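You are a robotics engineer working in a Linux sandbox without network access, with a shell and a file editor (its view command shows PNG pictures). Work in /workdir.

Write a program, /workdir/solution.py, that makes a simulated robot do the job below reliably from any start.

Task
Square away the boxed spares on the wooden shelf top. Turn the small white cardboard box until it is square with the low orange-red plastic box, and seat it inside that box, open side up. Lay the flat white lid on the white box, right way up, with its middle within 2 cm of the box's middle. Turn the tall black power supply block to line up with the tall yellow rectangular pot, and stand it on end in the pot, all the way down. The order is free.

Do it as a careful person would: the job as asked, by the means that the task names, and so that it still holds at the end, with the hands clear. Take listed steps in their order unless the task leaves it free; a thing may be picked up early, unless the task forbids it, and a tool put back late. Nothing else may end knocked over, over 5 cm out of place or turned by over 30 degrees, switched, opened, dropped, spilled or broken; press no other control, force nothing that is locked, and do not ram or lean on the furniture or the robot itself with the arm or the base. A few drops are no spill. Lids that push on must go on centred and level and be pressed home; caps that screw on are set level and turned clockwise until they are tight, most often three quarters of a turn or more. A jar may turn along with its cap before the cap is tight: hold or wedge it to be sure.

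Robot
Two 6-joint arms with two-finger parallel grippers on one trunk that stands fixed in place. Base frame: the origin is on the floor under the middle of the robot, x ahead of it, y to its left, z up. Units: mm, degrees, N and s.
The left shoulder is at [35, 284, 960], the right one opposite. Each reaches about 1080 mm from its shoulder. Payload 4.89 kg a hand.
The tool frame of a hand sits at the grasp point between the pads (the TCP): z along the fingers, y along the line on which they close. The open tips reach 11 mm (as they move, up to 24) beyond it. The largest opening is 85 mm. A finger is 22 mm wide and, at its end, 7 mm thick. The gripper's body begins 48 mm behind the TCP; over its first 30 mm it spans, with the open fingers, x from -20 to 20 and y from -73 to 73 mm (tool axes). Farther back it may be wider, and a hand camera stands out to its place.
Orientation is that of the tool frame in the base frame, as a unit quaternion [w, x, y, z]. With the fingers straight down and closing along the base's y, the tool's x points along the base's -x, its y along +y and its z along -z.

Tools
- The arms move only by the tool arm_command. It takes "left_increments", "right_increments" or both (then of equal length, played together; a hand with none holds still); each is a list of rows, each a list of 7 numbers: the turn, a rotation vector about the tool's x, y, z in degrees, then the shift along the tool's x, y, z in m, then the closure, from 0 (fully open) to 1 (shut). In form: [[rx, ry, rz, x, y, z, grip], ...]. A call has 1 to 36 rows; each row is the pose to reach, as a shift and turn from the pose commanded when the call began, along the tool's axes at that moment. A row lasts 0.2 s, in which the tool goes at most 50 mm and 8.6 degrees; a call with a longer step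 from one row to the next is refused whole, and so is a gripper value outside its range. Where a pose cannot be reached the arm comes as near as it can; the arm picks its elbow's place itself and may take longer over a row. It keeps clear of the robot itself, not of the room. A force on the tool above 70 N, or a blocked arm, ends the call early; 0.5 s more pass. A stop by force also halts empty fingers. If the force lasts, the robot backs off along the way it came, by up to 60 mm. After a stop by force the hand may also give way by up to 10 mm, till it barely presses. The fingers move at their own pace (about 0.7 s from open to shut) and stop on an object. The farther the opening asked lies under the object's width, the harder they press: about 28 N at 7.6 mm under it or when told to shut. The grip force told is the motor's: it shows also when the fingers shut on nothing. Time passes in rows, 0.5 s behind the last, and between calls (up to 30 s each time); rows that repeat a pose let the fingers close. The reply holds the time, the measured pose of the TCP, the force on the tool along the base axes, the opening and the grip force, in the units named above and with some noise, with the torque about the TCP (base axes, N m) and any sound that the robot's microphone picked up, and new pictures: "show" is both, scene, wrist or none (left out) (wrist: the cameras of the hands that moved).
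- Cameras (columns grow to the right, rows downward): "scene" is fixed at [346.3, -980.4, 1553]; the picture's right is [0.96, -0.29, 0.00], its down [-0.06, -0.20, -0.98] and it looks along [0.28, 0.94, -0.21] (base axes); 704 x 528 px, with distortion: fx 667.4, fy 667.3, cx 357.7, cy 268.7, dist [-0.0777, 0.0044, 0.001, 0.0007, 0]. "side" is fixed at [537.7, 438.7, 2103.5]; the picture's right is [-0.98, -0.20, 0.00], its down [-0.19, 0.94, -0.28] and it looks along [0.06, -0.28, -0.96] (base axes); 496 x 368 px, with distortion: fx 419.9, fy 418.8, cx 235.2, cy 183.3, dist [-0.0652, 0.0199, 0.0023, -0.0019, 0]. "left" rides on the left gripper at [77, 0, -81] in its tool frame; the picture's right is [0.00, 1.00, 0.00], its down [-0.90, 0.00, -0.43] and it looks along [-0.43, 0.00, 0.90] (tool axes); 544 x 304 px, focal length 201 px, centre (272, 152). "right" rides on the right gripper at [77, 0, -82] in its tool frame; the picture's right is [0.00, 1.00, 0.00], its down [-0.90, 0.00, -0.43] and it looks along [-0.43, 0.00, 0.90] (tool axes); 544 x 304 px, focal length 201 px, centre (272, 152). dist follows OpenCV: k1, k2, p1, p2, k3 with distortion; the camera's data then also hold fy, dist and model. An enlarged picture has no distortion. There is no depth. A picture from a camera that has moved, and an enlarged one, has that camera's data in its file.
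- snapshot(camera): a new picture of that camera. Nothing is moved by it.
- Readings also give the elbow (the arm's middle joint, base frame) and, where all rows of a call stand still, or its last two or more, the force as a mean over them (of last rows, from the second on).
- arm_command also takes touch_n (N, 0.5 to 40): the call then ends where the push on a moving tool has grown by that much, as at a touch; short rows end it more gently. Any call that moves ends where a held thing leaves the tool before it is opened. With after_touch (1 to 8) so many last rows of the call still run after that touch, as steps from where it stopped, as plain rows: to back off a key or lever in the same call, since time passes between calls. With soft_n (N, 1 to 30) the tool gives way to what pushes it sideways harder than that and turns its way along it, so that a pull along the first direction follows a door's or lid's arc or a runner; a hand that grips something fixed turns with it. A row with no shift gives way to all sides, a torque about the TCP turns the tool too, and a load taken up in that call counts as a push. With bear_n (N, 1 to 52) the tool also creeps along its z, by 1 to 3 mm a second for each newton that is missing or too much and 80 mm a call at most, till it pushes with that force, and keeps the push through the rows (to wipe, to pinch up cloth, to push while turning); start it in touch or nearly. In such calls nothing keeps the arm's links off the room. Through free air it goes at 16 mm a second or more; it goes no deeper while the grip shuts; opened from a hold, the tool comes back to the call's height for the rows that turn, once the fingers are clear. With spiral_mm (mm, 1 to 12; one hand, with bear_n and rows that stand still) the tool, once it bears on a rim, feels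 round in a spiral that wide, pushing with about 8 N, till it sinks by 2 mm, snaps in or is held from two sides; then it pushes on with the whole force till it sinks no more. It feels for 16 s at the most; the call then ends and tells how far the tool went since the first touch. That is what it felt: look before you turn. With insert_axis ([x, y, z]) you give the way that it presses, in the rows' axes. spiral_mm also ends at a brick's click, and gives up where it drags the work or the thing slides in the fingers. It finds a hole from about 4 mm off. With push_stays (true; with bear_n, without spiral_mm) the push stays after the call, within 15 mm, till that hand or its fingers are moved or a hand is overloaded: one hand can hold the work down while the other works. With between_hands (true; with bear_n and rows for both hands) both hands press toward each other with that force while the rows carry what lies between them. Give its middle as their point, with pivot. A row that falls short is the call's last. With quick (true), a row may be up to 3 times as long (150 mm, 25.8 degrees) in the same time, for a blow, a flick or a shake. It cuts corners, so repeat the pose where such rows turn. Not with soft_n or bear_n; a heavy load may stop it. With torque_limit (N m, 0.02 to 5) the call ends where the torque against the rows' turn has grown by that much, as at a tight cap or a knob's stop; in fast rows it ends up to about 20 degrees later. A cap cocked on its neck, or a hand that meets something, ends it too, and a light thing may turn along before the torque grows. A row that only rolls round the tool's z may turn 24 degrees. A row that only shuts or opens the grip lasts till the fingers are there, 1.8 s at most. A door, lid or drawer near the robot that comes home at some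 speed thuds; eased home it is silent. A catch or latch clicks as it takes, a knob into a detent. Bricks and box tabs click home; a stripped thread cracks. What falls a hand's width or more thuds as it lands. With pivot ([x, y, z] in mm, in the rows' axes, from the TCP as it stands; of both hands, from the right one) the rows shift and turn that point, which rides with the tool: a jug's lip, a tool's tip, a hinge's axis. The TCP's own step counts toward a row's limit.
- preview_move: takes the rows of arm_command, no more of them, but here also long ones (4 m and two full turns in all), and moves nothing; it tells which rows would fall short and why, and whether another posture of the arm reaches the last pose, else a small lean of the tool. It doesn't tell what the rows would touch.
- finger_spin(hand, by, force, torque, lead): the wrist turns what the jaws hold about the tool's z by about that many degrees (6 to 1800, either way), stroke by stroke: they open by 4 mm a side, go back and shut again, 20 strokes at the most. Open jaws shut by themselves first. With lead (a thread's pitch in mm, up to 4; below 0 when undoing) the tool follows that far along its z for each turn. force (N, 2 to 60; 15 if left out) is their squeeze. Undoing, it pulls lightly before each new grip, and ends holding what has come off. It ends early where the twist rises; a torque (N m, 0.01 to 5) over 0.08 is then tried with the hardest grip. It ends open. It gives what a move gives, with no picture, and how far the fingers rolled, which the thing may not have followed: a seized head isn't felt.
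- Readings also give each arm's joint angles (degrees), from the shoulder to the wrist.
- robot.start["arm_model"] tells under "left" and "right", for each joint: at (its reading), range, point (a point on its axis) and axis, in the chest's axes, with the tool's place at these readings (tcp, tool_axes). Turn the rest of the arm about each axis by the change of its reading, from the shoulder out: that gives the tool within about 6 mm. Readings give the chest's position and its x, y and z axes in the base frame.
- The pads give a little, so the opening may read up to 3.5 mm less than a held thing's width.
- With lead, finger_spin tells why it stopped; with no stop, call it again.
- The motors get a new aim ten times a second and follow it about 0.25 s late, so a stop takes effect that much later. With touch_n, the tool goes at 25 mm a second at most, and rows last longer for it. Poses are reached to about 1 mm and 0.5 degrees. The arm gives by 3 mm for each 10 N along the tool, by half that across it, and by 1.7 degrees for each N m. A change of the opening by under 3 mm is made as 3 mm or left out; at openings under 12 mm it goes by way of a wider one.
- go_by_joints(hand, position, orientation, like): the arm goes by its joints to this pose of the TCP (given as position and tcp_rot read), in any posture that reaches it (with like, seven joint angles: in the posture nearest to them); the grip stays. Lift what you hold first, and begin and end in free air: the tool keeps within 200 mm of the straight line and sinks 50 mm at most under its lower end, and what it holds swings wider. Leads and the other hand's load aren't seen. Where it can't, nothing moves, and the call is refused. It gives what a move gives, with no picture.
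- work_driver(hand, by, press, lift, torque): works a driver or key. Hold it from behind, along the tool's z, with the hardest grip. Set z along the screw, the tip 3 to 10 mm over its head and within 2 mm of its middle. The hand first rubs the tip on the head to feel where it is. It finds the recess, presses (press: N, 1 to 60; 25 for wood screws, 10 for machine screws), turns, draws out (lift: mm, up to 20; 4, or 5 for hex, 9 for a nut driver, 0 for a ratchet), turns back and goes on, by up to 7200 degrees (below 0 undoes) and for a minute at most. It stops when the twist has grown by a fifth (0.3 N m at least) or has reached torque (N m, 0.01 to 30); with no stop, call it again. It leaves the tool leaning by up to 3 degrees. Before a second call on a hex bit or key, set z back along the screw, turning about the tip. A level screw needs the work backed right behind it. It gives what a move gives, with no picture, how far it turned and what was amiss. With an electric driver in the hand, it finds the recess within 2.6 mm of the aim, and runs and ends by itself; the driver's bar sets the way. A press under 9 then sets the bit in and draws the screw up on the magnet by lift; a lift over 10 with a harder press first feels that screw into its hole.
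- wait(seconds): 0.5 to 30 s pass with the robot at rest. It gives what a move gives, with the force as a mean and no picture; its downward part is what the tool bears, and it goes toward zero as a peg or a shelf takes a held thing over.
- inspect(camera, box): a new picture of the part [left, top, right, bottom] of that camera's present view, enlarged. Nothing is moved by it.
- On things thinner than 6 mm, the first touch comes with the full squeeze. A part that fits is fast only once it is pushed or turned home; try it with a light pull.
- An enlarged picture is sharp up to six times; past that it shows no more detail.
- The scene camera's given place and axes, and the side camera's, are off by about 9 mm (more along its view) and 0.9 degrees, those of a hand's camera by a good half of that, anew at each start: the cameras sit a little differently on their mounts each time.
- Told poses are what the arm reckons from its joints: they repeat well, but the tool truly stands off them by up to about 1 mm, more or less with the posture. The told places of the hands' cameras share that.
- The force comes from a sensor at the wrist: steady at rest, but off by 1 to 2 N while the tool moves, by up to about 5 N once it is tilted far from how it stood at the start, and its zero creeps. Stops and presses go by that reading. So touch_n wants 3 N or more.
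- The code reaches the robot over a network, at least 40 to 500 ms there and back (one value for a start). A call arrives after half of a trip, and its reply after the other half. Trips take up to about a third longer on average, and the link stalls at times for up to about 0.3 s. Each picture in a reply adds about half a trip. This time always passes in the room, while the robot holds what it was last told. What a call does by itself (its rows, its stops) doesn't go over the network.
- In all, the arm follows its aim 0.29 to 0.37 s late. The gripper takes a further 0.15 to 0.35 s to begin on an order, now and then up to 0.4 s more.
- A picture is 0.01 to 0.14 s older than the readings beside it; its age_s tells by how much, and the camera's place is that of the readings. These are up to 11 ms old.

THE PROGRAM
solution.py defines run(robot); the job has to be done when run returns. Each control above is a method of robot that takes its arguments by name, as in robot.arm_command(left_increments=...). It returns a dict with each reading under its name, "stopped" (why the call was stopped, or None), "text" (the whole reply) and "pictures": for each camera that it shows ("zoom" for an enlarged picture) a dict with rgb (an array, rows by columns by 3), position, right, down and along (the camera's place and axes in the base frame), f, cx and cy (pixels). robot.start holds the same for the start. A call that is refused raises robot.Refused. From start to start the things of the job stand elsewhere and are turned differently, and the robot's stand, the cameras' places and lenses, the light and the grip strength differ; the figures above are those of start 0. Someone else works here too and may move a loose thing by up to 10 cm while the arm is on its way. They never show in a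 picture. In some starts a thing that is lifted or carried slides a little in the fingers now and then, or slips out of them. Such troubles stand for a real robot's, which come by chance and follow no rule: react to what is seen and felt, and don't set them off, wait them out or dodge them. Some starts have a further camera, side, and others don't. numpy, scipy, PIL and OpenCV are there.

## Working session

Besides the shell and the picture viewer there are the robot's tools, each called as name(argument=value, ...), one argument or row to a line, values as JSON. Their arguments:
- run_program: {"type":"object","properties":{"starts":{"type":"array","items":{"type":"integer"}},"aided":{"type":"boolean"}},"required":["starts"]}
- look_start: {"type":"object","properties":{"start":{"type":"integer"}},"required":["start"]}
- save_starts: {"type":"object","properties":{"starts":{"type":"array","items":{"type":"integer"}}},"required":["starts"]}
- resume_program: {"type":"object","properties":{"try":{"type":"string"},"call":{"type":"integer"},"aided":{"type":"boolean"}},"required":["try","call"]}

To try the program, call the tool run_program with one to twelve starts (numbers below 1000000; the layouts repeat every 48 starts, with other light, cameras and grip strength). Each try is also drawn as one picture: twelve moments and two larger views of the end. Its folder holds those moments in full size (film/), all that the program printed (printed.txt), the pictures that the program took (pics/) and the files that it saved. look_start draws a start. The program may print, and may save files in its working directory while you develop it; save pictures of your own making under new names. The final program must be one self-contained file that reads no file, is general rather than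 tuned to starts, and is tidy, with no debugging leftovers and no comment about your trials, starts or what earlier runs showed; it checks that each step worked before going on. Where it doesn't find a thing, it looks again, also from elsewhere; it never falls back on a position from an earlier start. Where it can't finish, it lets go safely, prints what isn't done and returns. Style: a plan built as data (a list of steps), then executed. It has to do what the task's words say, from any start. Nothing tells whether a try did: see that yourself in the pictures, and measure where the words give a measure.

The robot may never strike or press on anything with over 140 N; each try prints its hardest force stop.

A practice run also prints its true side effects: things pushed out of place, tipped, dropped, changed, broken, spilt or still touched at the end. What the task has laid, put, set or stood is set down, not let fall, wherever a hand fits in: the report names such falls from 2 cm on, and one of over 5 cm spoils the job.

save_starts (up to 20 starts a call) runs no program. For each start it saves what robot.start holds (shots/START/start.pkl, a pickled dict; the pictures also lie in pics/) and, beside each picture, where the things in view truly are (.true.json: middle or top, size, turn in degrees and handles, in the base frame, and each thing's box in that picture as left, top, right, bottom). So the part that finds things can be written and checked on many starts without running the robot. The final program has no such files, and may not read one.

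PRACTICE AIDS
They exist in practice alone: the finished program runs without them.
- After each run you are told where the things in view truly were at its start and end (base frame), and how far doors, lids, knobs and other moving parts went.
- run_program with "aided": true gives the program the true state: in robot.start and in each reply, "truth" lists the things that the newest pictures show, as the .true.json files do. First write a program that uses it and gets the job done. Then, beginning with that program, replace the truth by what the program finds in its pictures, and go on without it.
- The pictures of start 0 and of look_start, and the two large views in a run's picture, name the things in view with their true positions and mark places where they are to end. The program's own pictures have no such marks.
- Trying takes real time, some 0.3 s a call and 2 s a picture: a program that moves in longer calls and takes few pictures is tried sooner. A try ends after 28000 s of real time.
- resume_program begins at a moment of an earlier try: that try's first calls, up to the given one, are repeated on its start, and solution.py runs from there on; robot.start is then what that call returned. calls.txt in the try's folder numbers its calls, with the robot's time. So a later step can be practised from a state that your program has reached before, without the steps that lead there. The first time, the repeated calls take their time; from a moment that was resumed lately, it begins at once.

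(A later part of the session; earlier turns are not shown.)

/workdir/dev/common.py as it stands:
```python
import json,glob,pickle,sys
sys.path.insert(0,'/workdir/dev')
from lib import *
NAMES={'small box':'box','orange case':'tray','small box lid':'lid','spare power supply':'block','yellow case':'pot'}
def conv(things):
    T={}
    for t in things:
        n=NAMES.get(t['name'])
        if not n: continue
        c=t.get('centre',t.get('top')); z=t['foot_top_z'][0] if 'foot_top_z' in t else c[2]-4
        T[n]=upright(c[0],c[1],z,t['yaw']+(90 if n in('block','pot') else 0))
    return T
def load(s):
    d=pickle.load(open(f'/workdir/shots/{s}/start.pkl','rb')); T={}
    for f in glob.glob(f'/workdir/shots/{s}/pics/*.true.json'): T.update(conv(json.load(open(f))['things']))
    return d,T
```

```bash
cd /workdir && sed -n 1,52p dev/lib.py && sed -n 1495,1830p dev/lib.py
```

```text
"""Square away the boxed spares: block into the pot, white box into the red box, lid on top.

Lengths are in mm and angles in degrees. A pose is a 4x4 matrix in the base frame. A thing's frame
lies in the middle of its underside, with x along its longer level side and z up.
"""
import contextlib
import copy
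import functools
import itertools
from dataclasses import dataclass, field, replace

import cv2
import numpy as np
from scipy import ndimage
from scipy.linalg import block_diag
from scipy.spatial import ConvexHull
from scipy.spatial.distance import cdist
from scipy.spatial.transform import Rotation, Slerp

HANDS = ("left", "right")
UP = np.array([0.0, 0.0, 1.0])


@dataclass(frozen=True)
class Kind:
    """What a thing looks like. levels gives its outline as (height, inset) pairs, corner its upright edges' radius."""
    name: str
    size: tuple
    colour: str
    levels: tuple
    corner: float = 0.0
    floor: float = 0.0


KINDS = {
    "tray": Kind("orange-red box", (130, 90, 55), "red",
                 ((0, 3), (3.5, 0), (54.5, 0), (55, 0.5)), corner=10, floor=4),
    "pot": Kind("yellow pot", (120, 100, 130), "yellow",
                ((0, 4), (4.5, 0), (129.5, 0), (130, 0.5)), corner=10, floor=4),
    "block": Kind("power supply", (90, 50, 195), "black",
                  ((0, 4), (1.2, 1.2), (4, 0), (191, 0), (193.8, 1.2), (195, 4)), corner=4),
    "box": Kind("white box", (108, 60, 85), "white", ((0, 0), (85, 0))),
    "lid": Kind("white lid", (108, 60, 11), "white", ((9, 0), (11, 0))),
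}
FLANGE = 2.5
PLUG_INSET = 3.7
UPTURNED_LID = replace(KINDS["lid"], levels=((0, 0), (FLANGE, 0), (11, PLUG_INSET)))
SHELF_HEIGHT = 1100.0
FULL_OPENING = 85.0


# ---------------------------------------------------------------- geometry


# ---------------------------------------------------------------- looking

SURVEY_WISHES = ((500, 40, 50, -20), (470, 30, 10, -70), (450, 35, -30, -80))
CLOSER_WISHES = ((340, 35, 30, -30), (340, 20, -20, -60), (320, 50, 0, 0), (420, 30, 60, -30))
WATCH_WISH = (370, 55, 30, -20)
SWEEP_BEARINGS = (0, -45, 45)
SEARCH_SWING = 14
SURE_SUPPORT = 0.58
SURE_DOUBT = 2.5
LEAST_IN_VIEW = 40
LEAST_EVENNESS = 0.7
RIM_AS_LID = KINDS["box"].size[2] - KINDS["lid"].size[2]
CLOSE_UP_MARGIN = 22
CONTAINERS = {"block": "pot", "box": "tray"}
NESTING = {"block": ("pot",), "pot": ("block",), "box": ("tray",), "tray": ("box",), "lid": ("tray", "box")}


def mirrored(wish, hand):
    """A viewpoint wish, given for the left hand, as it holds for either hand."""
    return np.array(wish) * ((1, 1, 1, 1) if hand == "left" else (1, 1, -1, -1))


def middle(name, frame):
    return place(frame, UP * KINDS[name].size[2] / 2)


def through_wall(points, container, frame):
    """Whether points lie, below a container's rim, both within it and outside it."""
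    size, local = KINDS[container].size, place(inverse(frame), points)
    beyond = (np.abs(local[local[:, 2] < size[2] - 5, :2]) - np.array(size[:2]) / 2).max(axis=1)
    return (beyond < -6).any() and (beyond > 6).any()


class Eyes:
    """Takes pictures and keeps the room's things up to date."""

    def __init__(self, body):
        self.body, self.room = body, body.room
        self.first_pictures = body.robot.start["pictures"]
        self.cameras = [camera for camera in CAMERAS if camera in self.first_pictures]
        self.mounts = {hand: inverse(body.tool(hand)) @ camera_pose(self.first_pictures[hand]) for hand in HANDS}
        self.woods = dict.fromkeys(CAMERAS, WOOD)
        self.calibration = Calibration()

    def robot_spheres(self):
        return np.vstack([self.body.spheres(hand) for hand in HANDS])

    def view(self, camera, picture):
        view = View(camera, picture, self.robot_spheres(), self.woods[camera])
        self.woods[camera] = view.wood
        self.calibration.apply([view])
        return view

    def snapshot(self, camera):
        return self.view(camera, self.body.robot.snapshot(camera=camera)["pictures"][camera])

    def close_ups(self, names, things, cameras=None):
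        """From each camera that sees the things, enlarged pictures of them: one for all that lie close together."""
        views = []
        for camera in cameras or self.cameras:
            told = self.body.tool(camera) @ self.mounts[camera] if camera in HANDS else None
            lens = Lens(camera, self.first_pictures[camera], self.robot_spheres(), told)
            self.calibration.apply([lens])
            boxes = []
            for name in names:
                if len(outline(lens, name, things)[0]) >= 10:
                    pixels = lens.project(place(things[name], outline_corners(KINDS[name])))
                    distance = np.linalg.norm(middle(name, things[name]) - lens.frame[:3, 3])
                    margin = CLOSE_UP_MARGIN * lens.focal / distance
                    box = np.clip([pixels.min(0) - margin, pixels.max(0) + margin], 0, lens.shape)
                    boxes = joined(boxes, box, lens.shape)
            for box in boxes:
                if (np.ptp(box, axis=0) / lens.shape).max() > 0.85:
                    views.append(self.snapshot(camera))
                else:
                    reply = self.body.robot.inspect(camera=camera, box=box.round().astype(int).ravel().tolist())
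                    views.append(self.view(camera, reply["pictures"]["zoom"]))
        return views

    def aim(self, hand, point, wish, others=None, screens=MAST):
        """Take an empty hand to where its camera looks at the point; False where it cannot get there."""
        body = self.body
        rest = body.rest_of_robot(hand)
        postures = viewpoints(self.room, body.arms[hand], point, rest if others is None else np.vstack([rest, others]),
                              mirrored(wish, hand), body.joints(hand), screens)
        for posture in itertools.islice(postures, 4):
            with contextlib.suppress(Trouble):
                body.travel(hand, posture)
                return True
        return False

    def adopt(self, fit):
        self.room.things.update(fit.things)
        self.calibration = fit.calibration
        self.room.top = SHELF_HEIGHT + fit.calibration.values[24]

    def survey(self):
        """Find all things of the job and map what else stands near them."""
        room, views = self.room, []
        start_views = [self.view(camera, self.first_pictures[camera]) for camera in self.cameras]
        fixed_views = [view for view in start_views if view.camera not in HANDS]
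        for hand in HANDS:
            self.body.park(hand)
        guesses = [frame[:3, 3] for _, frame
                   in likely_poses(start_views, "tray", {}, pose((600, 0, room.top)), 800, count=1)]
        for point in guesses + [turn(UP * bearing) @ (720, 0, room.top) for bearing in SWEEP_BEARINGS]:
            for hand in HANDS:
                views += [self.snapshot(hand) for wish in SURVEY_WISHES if self.aim(hand, point + UP * 50, wish)]
                self.body.park(hand)
            if self.spot("tray", views, point) > SURE_SUPPORT:
                break
        else:
            raise Trouble(f"cannot find the {KINDS['tray'].name}")
        centre = room.things["tray"][:3, 3]
        supports = {name: self.spot(name, views, centre) for name in ("pot", "box", "lid")}
        sure = ["tray", *(name for name, support in supports.items() if support > SURE_SUPPORT)]
        first_seen = [(name, room.things[name]) for name in sure]
        fixed_views = [view for view in fixed_views if self.align_camera(view, views, sure)]
        self.cameras = [*HANDS, *(view.camera for view in fixed_views)]
        self.spot("block", views + fixed_views, centre)

        close_ups = []
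        for names, wishes in ((("lid", "box"), CLOSER_WISHES[:2]), (("block", "pot"), CLOSER_WISHES[:2])):
            names = [name for name in names if name in room.things]
            point = np.mean([middle(name, room.things[name]) for name in names] or [centre], axis=0)
            for hand in HANDS:
                for wish in wishes:
                    if self.aim(hand, point, wish):
                        views.append(self.snapshot(hand))
                        close_ups += self.close_ups(names + ["tray"] * (wish is wishes[0]), room.things, [hand])
                self.body.park(hand)
        for name in KINDS:
            self.spot(name, views + fixed_views, centre)
        fit = fit_outlines(views + close_ups + fixed_views, room.things, dict.fromkeys(room.things, RESTING),
                           Calibration(self.calibration.values))
        self.adopt(fit)
        self.find_again([name for name in KINDS if fit.support.get(name, 0) < SURE_SUPPORT])
        self.calibration.apply(views)
        room.clutter = clutter_distances(views, [*room.things.items(), *first_seen], room.top)
        room.note_footprints()

    def align_camera(self, view, hand_views, names):
        """Find a fixed camera's mounting error from the things that the hands' cameras have measured."""
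        things = {name: self.room.things[name] for name in names}
        things = fit_outlines(hand_views, things, dict.fromkeys(names, RESTING), self.calibration).things
        fit = fit_outlines([view], things, dict.fromkeys(names, KNOWN), self.calibration, WIDE_REACHES)
        aligned = sum(support > 0.5 for support in fit.support.values()) >= 2
        if aligned:
            slot = Calibration.slot(view.camera)
            self.calibration.values[slot] = fit.calibration.values[slot]
            self.calibration.apply([view])
        return aligned

    def search(self, name, views, around, radius):
        """The support and the pose with which the views show the thing best, on the shelf or in or on another."""
        room, others = self.room, self.room.known(name)
        starts = likely_poses(views, name, others, pose((*around[:2], room.top)), radius)
        if name in room.things:
            starts.append((0.3, room.things[name]))
        if room.shelf:
            if name in CONTAINERS:
                holder = KINDS[CONTAINERS[name]]
                rim = room.things[CONTAINERS[name]] @ pose(UP * holder.size[2])
                starts += likely_poses(views, name, others, rim, 80, count=2, sunk=holder.size[2] - holder.floor)
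            if name == "lid":
                leaning = [option for other in ("tray", "box") for plane in rim_planes(other, room.things[other])
                           for option in likely_poses(views, name, others, plane, 130, count=1)]
                starts += sorted(leaning, key=lambda option: -option[0])[:14]

        def best_of(tries):
            """The fit that has most merit, with its start's score and whether it was free to tilt; or None."""
            fits = [(fit_outlines(views, {**others, name: start}, {name: LOOSE if loose else RESTING},
                                  self.calibration, FAR_REACHES, room.lid_upturned), score, loose)
                    for (score, start), loose in tries if loose or self.stands_level(start)]
            fits.sort(key=lambda option: 0.08 * option[2] - 0.4 * option[1] - option[0].support[name])
            return next((option for option in fits if self.plausible(name, option[0].things, views)), None)

        best = best_of(itertools.product(starts, (False, True) if room.shelf else (False,)))
        if best is None:
            return 0, None
        fit, score, loose = best
        turned = [(score, fit.things[name] @ upright(0, 0, 0, yaw)) for yaw in (0, -SEARCH_SWING, SEARCH_SWING)]
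        fit = (best_of(itertools.product(turned, [loose])) or best)[0]
        return fit.support[name], self.settled(name, fit.things[name])

    def spot(self, name, views, around):
        """Put the thing where the views show it best; returns its support."""
        support, frame = self.search(name, views, around, 550)
        if frame is not None:
            self.room.things[name] = frame
        return support

    def stands_level(self, frame):
        return tilt_of(frame) < 0.5 and frame[2, 3] < self.room.top + 6

    def settled(self, name, frame):
        """The pose made level and put on the shelf or on a container's floor, where it very nearly stands so."""
        floors = [KINDS[other].floor for other in holders(self.room, name, frame) if not KINDS[name].floor]
        level = self.room.top + max(floors, default=0)
        if tilt_of(frame) < 3 and abs(frame[2, 3] - level) < 6:
            return upright(*frame[:2, 3], level, yaw_of(frame))
        return frame

    def plausible(self, name, things, views):
        """Whether the thing can be where things has it: not within the shelf or another thing, nor a bare rim."""
        frame = things[name]
        points = place(frame, skin(name)[:, :3])
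        if points[:, 2].min() < self.room.top - 6:
            return False
        if name == "lid" and any(through_wall(points, other, things[other]) for other in things.keys() & NESTING[name]):
            return False
        for other in things.keys() - {name, *NESTING[name]}:
            if box_distance(middle(name, frame), things[other], KINDS[other].size) < 5:
                return False
        if name != "lid" or "box" not in things:
            return True
        off = inverse(things["box"] @ pose(UP * RIM_AS_LID)) @ frame
        over_opening = np.linalg.norm(off[:3, 3]) < 15 and off[2, 3] < 8 and tilt_of(off) < 10
        return not over_opening or off[2, 3] > 1.5 and evenness(views, things) > LEAST_EVENNESS

    def check(self, guesses, resting):
        """Look from where the cameras are; the things seen at the guessed poses are refined, adopted and returned."""
        room = self.room
        things = {**room.known(), **guesses}
        lidded = "box" in guesses and "lid" in things \
            and box_distance(things["lid"][:3, 3], things["box"], KINDS["box"].size) < 5
        names = [*guesses, "lid"] if lidded and "lid" not in guesses else [*guesses]
        views = self.close_ups(names, things)
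        freedoms = {name: resting if self.stands_level(things[name]) else LOOSE for name in names}
        fit = fit_outlines(views, things, freedoms, self.calibration, NEAR_REACHES, room.lid_upturned)
        if "lid" in names and shows_plug(views, fit.things) is (not room.lid_upturned):
            turned = fit_outlines(views, things, freedoms, self.calibration, NEAR_REACHES, not room.lid_upturned)
            if turned.support["lid"] > SURE_SUPPORT and self.plausible("lid", turned.things, views):
                fit, room.lid_upturned = turned, not room.lid_upturned
        seen = [name for name in names if fit.support[name] > SURE_SUPPORT and fit.doubt[name] < SURE_DOUBT
                and self.plausible(name, fit.things, views)]
        if seen == names:
            self.adopt(fit)
        room.things.update({name: self.settled(name, fit.things[name]) for name in seen})
        if lidded and "lid" in seen and "box" not in seen:
            off = inverse(seat(room, "box")) @ room.things["lid"]
            if fit.in_view["box"] < LEAST_IN_VIEW or np.linalg.norm(off[:3, 3]) < 5 and tilt_of(off) < 4:
                seen.append("box")
        room.lost.difference_update(seen)
        return seen

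    def confirm(self, names, resting=STEADY):
        """Check things where they are believed to be; returns those that are not seen there."""
        seen = self.check({name: self.room.things[name] for name in names}, resting)
        return [name for name in names if name not in seen]

    def locate(self, names):
        self.find_again(self.confirm(names, RESTING))

    def find_again(self, names):
        """Look for things from more and more places, keeping the hands off all that they may have been moved to."""
        room, views, guesses = self.room, [], {}
        for name in names:
            room.things.setdefault(name, room.things["tray"])
        room.lost.update(names)
        for attempt, wish in enumerate(2 * CLOSER_WISHES):
            names = [name for name in names if name in room.lost]
            if not names:
                return
            last_seen = room.things[names[0]]
            point = middle(names[0], guesses.get(names[0], last_seen) if attempt % 2 else last_seen)
            for hand in HANDS:
                self.aim(hand, point, np.add(wish, (25 * attempt, 0, 0, 0)), screens=self.body.rest_of_robot(hand))
            if attempt == 0 and not self.confirm(names, RESTING):
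                return
            views = [view for view in views if view.camera in HANDS][-4:] + list(map(self.snapshot, self.cameras))
            for name in names:
                if name in room.lost:
                    _, guess = self.search(name, views, room.things[name][:3, 3], 200 + 50 * attempt)
                    if guess is not None:
                        guesses[name] = guess
                        self.check({name: guess}, RESTING)
        missing = [KINDS[name].name for name in names if name in room.lost]
        if missing:
            raise Trouble(f"cannot find the {' and the '.join(missing)}")

    def catch_up(self, name):
        """Look for a thing that seems to have moved, without moving the hands."""
        views = list(map(self.snapshot, self.cameras))
        support, guess = self.search(name, views, self.room.things[name][:3, 3], 160)
        if support > 0.4:
            self.check({name: guess}, RESTING)

    def follow_held(self, hand, name, in_hand, target):
        """Measure a held thing, and the target along with it.

        Returns the tool's pose in the thing's frame, and whether the target may still be where it was.
        """
        room, tool = self.room, self.body.tool(hand)
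        expected = room.things[name] = tool @ inverse(in_hand)
        views = self.close_ups([name, *[target] * bool(target)], room.things)
        best = None
        for sink, swing in ((0, 0), (10, 0), (20, 0), (30, 0), (8, 8), (8, -8), (8, 16), (8, -16)):
            start = shifted(tool @ pose(rotation=turn((0, swing, 0))) @ inverse(in_hand), -sink * UP)
            freedoms = {name: pinched(tool, start), **({target: STEADY} if target else {})}
            fit = fit_outlines(views, {**room.things, name: start}, freedoms, self.calibration, NEAR_REACHES,
                               room.lid_upturned)
            if best is None or fit.support[name] > best.support[name] + 0.04:
                best = fit
            if best.support[name] > 0.8:
                break
        target_seen = not target or best.support[target] > 0.45
        if best.support[name] > 0.5 and target_seen:
            self.adopt(best)
        else:
            room.things[name] = best.things[name] if best.support[name] > 0.5 else expected
        return inverse(room.things[name]) @ tool, target_seen or best.in_view[target] < LEAST_IN_VIEW


def joined(boxes, box, shape):
    """The picture boxes with one more, merged into the last where that costs little enlargement."""
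    if boxes:
        both = np.array([np.minimum(boxes[-1][0], box[0]), np.maximum(boxes[-1][1], box[1])])
        last, new, merged = ((np.ptp(each, axis=0) / shape).max() for each in (boxes[-1], box, both))
        if merged < max(1.5 * max(last, new), 0.2):
            return boxes[:-1] + [both]
    return boxes + [box]


# ---------------------------------------------------------------- the job

@dataclass(frozen=True)
class Step:
    """Put thing in or on target, square with it. slack is how far it may end off its seat: along, across, up, tilt."""
    text: str
    thing: str
    target: str
    slack: tuple
    after: str | None = None
```

```bash
cd /workdir && sed -n 1830,2113p dev/lib.py; sed -n 268,300p dev/lib.py
```

```text
    after: str | None = None


PLAN = [
    Step("stand the power supply in the yellow pot", "block", "pot", slack=(14, 24, 5, 4)),
    Step("seat the white box in the orange-red box", "box", "tray", slack=(10, 14, 5, 4)),
    Step("lay the lid on the white box", "lid", "box", slack=(8, 8, 3.5, 4), after="box"),
]
ACTIONS = {
    "lift": ("approach", "grip", "lift", "carry", "lower", "release"),
    "turn over": ("approach", "grip", "lift", "turn_over", "release"),
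    "swivel": ("approach", "grip", "swivel", "release"),
    "drag": ("approach", "drag", "release"),
}
YAW_SLACK = 6
ROUNDS = 3
ATTEMPTS = 8
MOST_SLIDES = 3
SQUEEZES = {"block": 9, "box": 5, "lid": 5}
LEAST_HOLDS = {"block": 24, "box": 14, "lid": 4.5}
AIM_TOLERANCES = {"block": 2.5, "box": 1.5, "lid": 0.5}
SHORTEST_LEG = 25
COMMITTED = 70
SIDESTEPS = ((0, 0), (0, 1.5), (0, -1.5), (2, 0), (-2, 0))
CAUGHT_TILT = 1.8
EASING_SHIFT = 4


class Job:
    """Carries out the steps of the plan."""

    def __init__(self, robot):
        self.room = Room()
        self.body = Body(robot, self.room)
        self.eyes = Eyes(self.body)
        self.move = None
        self.aloft = False
        self.fallen = set()
        self.slides_in_a_row = dict.fromkeys(KINDS, 0)

    def is_done(self, step):
        """Look at the step's things and tell whether they stand as they should."""
        self.eyes.locate([step.thing, step.target])
        self.room.note_footprints()
        off = inverse(seat(self.room, step.target)) @ self.room.things[step.thing]
        seated = (np.abs([*off[:3, 3], tilt_of(off)]) < step.slack).all() and abs(wrap(yaw_of(off), 180)) < YAW_SLACK
        return seated and not self.room.upturned(step.thing)

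    def perform(self, step):
        """Work at a step till it is seen to be done; False where it cannot be done for now."""
        for _ in range(ATTEMPTS):
            try:
                done = self.is_done(step)
                if done and step.thing not in self.fallen:
                    return True
                slides = self.slides_in_a_row[step.thing]
                self.move = plan_next_move(self.room, self.body.arms, step.thing, step.target, slides < MOST_SLIDES)
                if self.move is None:
                    return done
                self.slides_in_a_row[step.thing] = slides + 1 if self.move.descent is None else 0
                for action in ACTIONS[self.move.style]:
                    getattr(self, action)()
            except Trouble as trouble:
                print(f"{step.text}: {trouble}")
                if self.move is None:
                    break
                self.let_go()
        return False

    def post_watch(self):
        """Put the idle hand where its camera sees the move, clear of the working arm."""
        move, idle = self.move, other_hand(self.move.hand)
        arm = self.body.arms[move.hand]
        tools = np.vstack([move.approach[[0, -1]], move.retreat[-1:], move.carry[::3], move.carry[-1:],
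                           move.retreat[:1]])
        swept = whole_arm(arm, arm.joints(tools))
        point = place(move.goal, UP * KINDS[move.name].size[2] * 0.7)
        self.eyes.aim(idle, point, WATCH_WISH, swept.reshape(-1, 4) + (0, 0, 0, 15), np.vstack(swept[-2:]))

    def approach(self):
        """Bring the open fingers round the thing, making sure on the way that it is still there."""
        move, body, room = self.move, self.body, self.room
        planned, upturned = room.things[move.name], room.upturned(move.name)
        body.make_way(other_hand(move.hand))
        body.asked_opening[move.hand] = move.opening
        body.travel(move.hand, body.arms[move.hand].joints(move.approach[0])[0])
        self.post_watch()
        for stretch in (move.approach, move.approach[-1:]):
            unseen = self.eyes.confirm([move.name])
            if unseen or apart(planned, room.things[move.name])[0] > 8 or room.upturned(move.name) != upturned:
                raise Trouble(f"the {KINDS[move.name].name} is not seen as it was")
            body.go(move.hand, room.things[move.name] @ inverse(planned) @ stretch, pace=6, touch_n=7)

    def holds(self):
        return self.body.opening(self.move.hand) > self.body.asked_opening[self.move.hand] + 2

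    def grip(self):
        move, body = self.move, self.body
        width = KINDS[move.name].size[1]
        body.set_jaws(move.hand, width - SQUEEZES[move.name] - 2 * PLUG_INSET * self.room.upturned(move.name))
        body.wait()
        if not self.holds() or move.style != "swivel" and body.opening(move.hand) > width + 6:
            raise Trouble(f"the grip on the {KINDS[move.name].name} is not right")

    def swivel(self):
        self.body.go(self.move.hand, self.move.carry, pace=8, touch_n=25)

    def drag(self):
        move, body = self.move, self.body
        body.command(move.hand, np.tile(body.tool(move.hand), (10, 1, 1)), bear_n=4)
        offset = (body.tool(move.hand) - move.carry[0])[:3, 3]
        body.follow(move.hand, [shifted(tool, offset) for tool in move.carry[1:]], pace=3, bear_n=4)

    def lift(self):
        move, body = self.move, self.body
        self.aloft = True
        frame = self.room.things[move.name]
        rise = (lifted(self.room, move.name, frame) - frame)[:3, 3]
        body.go(move.hand, [shifted(body.tool(move.hand), rise)], pace=10)

    def turn_over(self):
        move, body = self.move, self.body
        body.go(move.hand, move.carry, pace=20)
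        self.room.lid_upturned = False
        body.follow(move.hand, move.descent, pace=4, touch_n=5)

    def review(self):
        """Look at the held thing and its target, and fit the rest of the move to what is seen."""
        move, room, name = self.move, self.room, self.move.name
        if not self.holds():
            raise Trouble(f"the {KINDS[name].name} has slipped out")
        in_hand, target_stays = self.eyes.follow_held(move.hand, name, move.grasp.tool, move.target)
        self.move = replace(move, grasp=replace(move.grasp, tool=in_hand))
        if not target_stays:
            self.eyes.catch_up(move.target)
        goal = move.goal
        if move.target and hold_depth(name, in_hand) < LEAST_HOLDS[name] \
                and np.linalg.norm((room.things[name] - goal)[:2, 3]) > COMMITTED:
            raise Trouble(f"the {KINDS[name].name} has slid too far in the fingers")
        if move.target:
            goal = min(both_ends(seat(room, move.target)), key=lambda end: apart(end, move.goal)[1])
        descent, retreat = (goal @ inverse(move.goal) @ tools @ inverse(move.grasp.tool) @ in_hand
                            for tools in (move.descent, move.retreat))
        distance, angle = apart(descent[0], move.descent[0])
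        self.move = replace(self.move, goal=goal, descent=descent, retreat=retreat)
        if distance > 5 or angle > 4:
            self.replan([goal], move.target)

    def replan(self, goals, target):
        """Plan anew how to take the held thing to the first of the goals that can be reached."""
        move, body = self.move, self.body
        for parked in (False, True):
            if parked:
                body.park(other_hand(move.hand))
            for goal in goals:
                _, stretches = plan_delivery(self.room, body.arms[move.hand], body.rest_of_robot(move.hand), move.name,
                                             move.grasp, body.tool(move.hand), goal)
                if stretches:
                    carry, descent, retreat = stretches
                    self.move = replace(move, target=target, goal=goal, carry=carry, descent=descent, retreat=retreat)
                    return
        raise Trouble(f"no way to put the {KINDS[move.name].name} down as it is held")

    def carry(self):
        """Take the held thing over its goal, in short legs wherever a slide could make it hit something."""
        for _ in range(40):
            self.review()
            move = self.move
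            if not len(move.carry):
                return
            load = carried(move.carry @ inverse(move.grasp.tool), skin(move.name))
            load[..., 2] = np.maximum(load[..., 2] - possible_sag(move.name, move.grasp.tool), self.room.top + 5)
            tight = self.room.thing_gaps(load, [move.name]).min(axis=1) < 8
            travelled = np.linalg.norm(load[..., :2] - load[0, :, :2], axis=-1).max(axis=1)
            count = max(np.append(tight, True).argmax(), np.append(travelled > SHORTEST_LEG, True).argmax(), 1)
            self.move = replace(move, carry=move.carry[count:])
            self.body.go(move.hand, move.carry[:count], pace=20)
        raise Trouble("the way does not come to an end")

    def hover(self):
        self.body.go(self.move.hand, self.move.descent[:1], pace=10)
        self.carry()

    def line_up(self):
        for _ in range(4):
            if max(apart(self.body.tool(self.move.hand), self.move.descent[0])) < AIM_TOLERANCES[self.move.name]:
                return
            self.hover()

    def touch_down(self, tools):
        """Follow the tool poses till the held thing rests on something; returns its pose."""
        move, body, in_hand = self.move, self.body, self.move.grasp.tool
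        body.follow(move.hand, [*tools, shifted(tools[-1], -5 * UP)], pace=4, touch_n=5)
        if not self.holds():
            raise Trouble(f"the {KINDS[move.name].name} has slipped out")
        if move.target == "box" or (body.tool(move.hand) - tools[-1])[2, 3] > 3:
            in_hand = self.eyes.follow_held(move.hand, move.name, in_hand, move.target)[0]
        self.room.things[move.name] = body.tool(move.hand) @ inverse(in_hand)
        return self.room.things[move.name]

    def ease_in(self, lid):
        """A lid tilts where one end of its plug has caught on the rim; move it toward its low end and down."""
        raised = shifted(self.body.tool(self.move.hand), UP * max(1, PLUG_DEPTH - (lid - self.move.goal)[2, 3]))
        moved = shifted(raised, EASING_SHIFT * lid[:3, 2] * (1, 1, 0) / np.linalg.norm(lid[:2, 2]))
        self.body.follow(self.move.hand, [raised, moved], pace=2)
        return self.touch_down([shifted(moved, -4 * UP)])

    def lower(self):
        """Line the held thing up over its goal and lower it till it rests there; a lid may at last stay on the rim."""
        is_lid = self.move.target == "box"
        for sidestep in SIDESTEPS:
            self.line_up()
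            frame = self.touch_down(shifted(self.move.descent, self.move.goal[:3, :2] @ sidestep))
            if is_lid and tilt_of(frame) > CAUGHT_TILT:
                frame = self.ease_in(frame)
            if (frame - self.move.goal)[2, 3] < (PLUG_DEPTH + 2 if is_lid and sidestep == SIDESTEPS[-1] else 6):
                return
            self.hover()
        raise Trouble(f"the {KINDS[self.move.name].name} does not go all the way down")

    def release(self):
        move, body = self.move, self.body
        body.set_jaws(move.hand, move.opening)
        body.wait()
        self.aloft = False
        self.fallen.discard(move.name)
        self.room.things[move.name] = move.goal
        offset = (body.tool(move.hand) - move.retreat[0])[:3, 3]
        body.go(move.hand, [shifted(tool, offset) for tool in move.retreat[1:]], pace=10)
        self.move = None

    def let_go(self):
        """Set down whatever is held, and draw the hand back."""
        body, room, hand, name = self.body, self.room, self.move.hand, self.move.name
        if not self.aloft:
            room.shunned.append(self.move.approach[-1])
        body.wait()
        if self.aloft and self.holds():
            try:
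                self.replan(rest_spots(room, name, room.things[name])[:40], None)
                self.carry()
                self.lower()
                self.release()
                return
            except Trouble as trouble:
                print(trouble)
            if self.holds():
                body.follow(hand, [shifted(body.tool(hand), -250 * UP)], pace=4, touch_n=5)
        if self.aloft:
            below = body.tool(hand) @ inverse(self.move.grasp.tool)
            room.things[name] = upright(*below[:2, 3], room.top, yaw_of(below))
            self.fallen.add(name)
        opening = self.move.opening
        self.move, self.aloft = None, False
        body.set_jaws(hand, opening)
        way = way_in(room, body.arms[hand], body.rest_of_robot(hand), name, body.tool(hand), opening)[1]
        body.follow(hand, [body.tool(hand) @ pose((0, 0, -50))] if way is None else way[::-1], pace=6, touch_n=10)
        body.wait(2)

    def withdraw(self):
        for hand in HANDS:
            try:
                self.body.make_way(hand)
            except Trouble as trouble:
                print(trouble)


def run(robot):
    job, done = Job(robot), set()
    try:
        job.eyes.survey()
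        for _ in range(ROUNDS):
            for step in PLAN:
                if step.thing not in done and (step.after is None or step.after in done) and job.perform(step):
                    done.add(step.thing)
            done = {step.thing for step in PLAN if step.thing in done and job.is_done(step)}
            if len(done) == len(PLAN):
                break
    except Trouble as trouble:
        print(trouble)
    job.withdraw()
    for step in PLAN:
        if step.thing not in done:
            print(f"Not done: {step.text}.")

# ---------------------------------------------------------------- what is in the way

CLUTTER_HEIGHT = 205
LOST_MARGINS = (200, 200, 10)
CELL = 10.0
GRID_ORIGIN = np.array([100.0, -1200.0])
GRID_SHAPE = (130, 240)
GRID_LEVELS = 45
LEAST_OUTREACH = 70
MAST = np.array([(-20, 0, z, 50) for z in range(900, 1750, 70)], float)


@functools.cache
def skin(name):
    """Points (as spheres of no size) all over a thing's box."""
    length, width, height = KINDS[name].size
    grid = itertools.product(np.linspace(-length / 2, length / 2, 5), np.linspace(-width / 2, width / 2, 3),
                             np.linspace(0, height, 2 + height // 45))
    return np.array([(*point, 0) for point in grid])


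class Room:
    """The shelf top, the things of the job and the clutter, as the robot believes them to be."""

    def __init__(self):
        self.top = SHELF_HEIGHT
        self.things = {}
        self.shelf = None
        self.lost = set()
        self.lid_upturned = False
        self.clutter = None
        self.clutter_allowance = 0
```

```bash
cd /workdir && ls runs | tail -12; tail -40 runs/045_start131/log.txt | cut -c1-260; cat dev/replay.py; cat /tmp/e.py
```

```text
044_start120
044_start121
044_start122
044_start123
044_start124
045_start125
045_start126
045_start127
045_start128
045_start129
045_start130
045_start131
#163 is_done False lid true [133.5 358.4 -81. ] y-33 t0 seen [137.5 360.4 -81. ] t0.0
MOVE lift lid  tilt 0 box r t25 b2 z24 l0 h36 e38 c2.8 allow 0
#169 check ok rsd lid s0.92/136.0 d0.7(-0.6 1.6 0.4 y0.1 t0.0/0) ev0.88 plugFalse
#172 check ok rs lid s0.81/108.0 d0.8(-0.7 1.5 0.5 y0.1 t0.0/0) ev0.76 plugFalse
#181 follow_held True lrssd lid s0.83/89.0 d0.8(0.2 0.7 0.1 y0.1 t0.1/0) box s0.89/131.0 d0.8(-0.3 0.6 0.4 y0.4 t0.0/0) -> (0.2 0.7 0.1 y0.1 t0.1/0) slid 0.6 0.3
#186 follow_held True lrsd lid s0.44/153.0 d1.1(2.2 3.2 -11.1 y0.3 t14.7/0) box s0.75/90.0 d0.7(-0.5 0.6 0.4 y0.2 t0.0/0) -> (-0.1 0.7 0.2 y0.4 t0.5/0) slid 0.6 0.1
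#191 follow_held True lrsd lid s0.82/129.0 d0.9(0.1 1.2 0.5 y0.3 t0.2/0) box s0.84/84.0 d0.7(-0.6 0.5 0.5 y0.1 t0.0/0) -> (0.1 1.2 0.5 y0.3 t0.2/0) slid 0.2 0.1
#196 follow_held True lrsd lid s0.37/151.0 d1.3(5.6 7.5 -5.8 y-0.1 t11.0/0) box s0.78/60.0 d0.9(-0.3 0.3 0.5 y0.3 t0.0/0) -> (0.1 1.5 0.0 y-0.1 t0.3/0) slid 0.4 0.1
#201 follow_held True lrsd lid s0.39/142.0 d1.2(0.7 1.6 -7.9 y0.4 t8.4/0) box s0.85/71.0 d0.8(-0.7 0.6 0.5 y0.4 t0.0/0) -> (-0.4 0.9 -0.1 y0.4 t0.3/0) slid 0.3 0.1
#206 follow_held True lrsd lid s0.42/142.0 d1.2(1.0 2.0 -7.7 y0.4 t7.9/0) box s0.83/77.0 d0.8(-0.7 0.8 0.5 y0.4 t0.0/0) -> (0.1 1.4 -0.5 y0.4 t0.3/0) slid 0.5 0.0
     #207 stop stopped in row 12 (right hand): the force on the tool changed by as much as
#211 follow_held True lrsd lid s0.82/128.0 d1.0(-0.1 1.4 -0.2 y0.5 t0.6/1) box s0.68/34.0 d1.0(-0.7 0.8 -0.5 y0.5 t0.0/0) -> (-0.1 1.4 -0.2 y0.5 t0.6/1) slid 0.9 0.2
#211 lower [-0.3 -0.1  3.5]
#218 check ok lrsd lid s0.88/229.0 d1.0(-0.1 1.0 0.5 y0.5 t0.4/0) box s0.60/26.0 d1.0(0.5 -0.8 0.5 y-2.0 t0.0/0) ev0.85 plugFalse
#218 is_done True lid true [-1.4  0.1  0. ] y0 t0 seen [-0.6  1.8  0. ] t0.4
#222 check ok lrsd block s0.67/129.0 d0.9(-1.0 1.8 0.6 y0.4 t0.0/0) pot s0.80/359.0 d0.8(-1.5 1.9 0.1 y0.6 t0.0/0)
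#222 is_done True block true [0. 0. 0.] y0 t0 seen [ 0.2 -0.4  0. ] t0.0
#226 check ok lrsd box s0.67/26.0 d2.2(0.4 -1.0 0.5 y-2.0 t0.0/0) tray s0.86/210.0 d0.8(-0.9 0.7 -0.0 y-0.0 t0.0/0) lid s0.89/228.0 d0.9(-0.2 0.7 0.6 y0.4 t0.4/0) ev0.85 plugFalse
#226 is_done True box true [0. 0. 0.] y-1 t0 seen [-0.5 -2.1  0. ] t0.0
#230 check MISS {'lid'} lrsd lid s0.88/228.0 d1.0(-0.1 0.9 0.6 y0.5 t0.6/0) box s0.61/21.0 d2.1(0.9 -1.8 0.5 y-3.5 t0.0/0) ev0.85 plugFalse
#236 check MISS {'lid'} lrsd lid s0.91/256.0 d0.8(-0.1 1.1 1.0 y0.6 t1.2/0) ev0.98 plugFalse
#240 search lid 0.45 (-17.0 16.5 9.0 y-0.2 t19.5/0)
#244 check MISS {'lid'} lrsd lid s0.40/169.0 d1.8(-16.1 16.5 8.3 y-2.0 t19.7/0) ev0.43 plugFalse
#250 search lid 0.44 (-17.4 14.9 3.8 y6.3 t23.5/0)
#254 check MISS {'lid'} lrsd lid s0.30/166.0 d1.7(-22.4 19.7 5.3 y3.4 t22.8/0) ev0.09 plugFalse
#260 search lid 0.51 (-16.7 14.2 5.1 y6.6 t23.1/0)
#264 check MISS {'lid'} lrsd lid s0.41/146.0 d1.6(-14.4 12.4 1.7 y6.9 t25.3/0) ev0.48 plugFalse
#270 search lid 0.46 (-16.8 14.1 5.9 y6.3 t21.7/0)
#274 check MISS {'lid'} lrsd lid s0.43/152.0 d1.5(-10.8 12.2 5.9 y-0.3 t21.8/0) ev0.94 plugFalse
#280 search lid 0.35 (-17.7 -6.0 14.3 y-20.7 t27.2/0)
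#284 check MISS {'lid'} lrsd lid s0.38/172.0 d2.0(-15.0 -9.2 8.0 y-13.1 t19.8/0) ev0.98 plugFalse
#290 search lid 0.41 (-16.8 3.7 16.6 y1.3 t25.7/0)
#294 check MISS {'lid'} lrsd lid s0.34/256.0 d1.3(-9.4 4.6 12.4 y0.3 t16.3/0) ev0.78 plugFalse
#300 search lid 0.50 (-17.3 15.3 4.6 y5.9 t23.8/0)
#304 check MISS {'lid'} lrsd lid s0.38/138.0 d1.7(-13.3 12.7 -0.7 y5.8 t27.9/0) ev0.53 plugFalse
#310 search lid 0.50 (-16.7 14.3 6.1 y5.6 t21.5/0)
#314 check MISS {'lid'} lrsd lid s0.45/153.0 d1.5(-10.7 11.8 5.8 y-0.1 t22.0/0) ev0.98 plugFalse
#314 find_again TROUBLE cannot find the white lid
#314 is_done TROUBLE cannot find the white lid
cpu 66 pics 227 rss 402
from common import *
from surv import tile,draw
def loadrec(run):
    f=open(f'/workdir/runs/{run}/rec.pkl','rb'); o=[]
    try:
        while True: o.append(pickle.load(f))
    except EOFError: return o[0] if isinstance(o[0],list) else o
def state(log,i):
    r={}
    for n,k,o in log[:i+1]: r.update(o)
    return r
def truthat(log,i):
    T={}
    for n,k,o in log[:i+1]:
        if o.get('truth'): T.update(conv(o['truth']))
    return T
def views(log,idx,cal=None):
    arms={h:Arm(log[0][2],h) for h in HANDS}; out=[]
    for i in idx:
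        n,k,o=log[i]
        if n not in('inspect','snapshot'): continue
        r=state(log,i)
        sp=np.vstack([whole_arm(arms[h],np.array(r[f'{h}_joint angles'])[MOVING_JOINTS],r[f'{h}_gripper_width'])[0] for h in HANDS])
        pic=o['pictures']['zoom' if n=='inspect' else k['camera']]
        w=wood_colour(log[0][2]['pictures'][k['camera']]['rgb'].astype(np.float32))
        out.append(View(k['camera'],pic,sp,WOOD if w is None else w))
    if cal: cal.apply(out)
    return out
def burst(log,i):
    j=i
    while log[j-1][0] in('inspect','snapshot') and i-j<7: j-=1
    return range(j,i+1)
def room(run): return pickle.load(open(f'/workdir/runs/{run}/room.pkl','rb'))
import glob
files={f:open(f).read() for f in sorted(glob.glob('/workdir/dev/src/*.py'))}
def rep(a,b):
    hits=[f for f,s in files.items() if a in s]
    assert len(hits)==1 and files[hits[0]].count(a)==1,(a,hits)
    files[hits[0]]=files[hits[0]].replace(a,b)
def save():
    for f,s in files.items(): open(f,'w').write(s)
```

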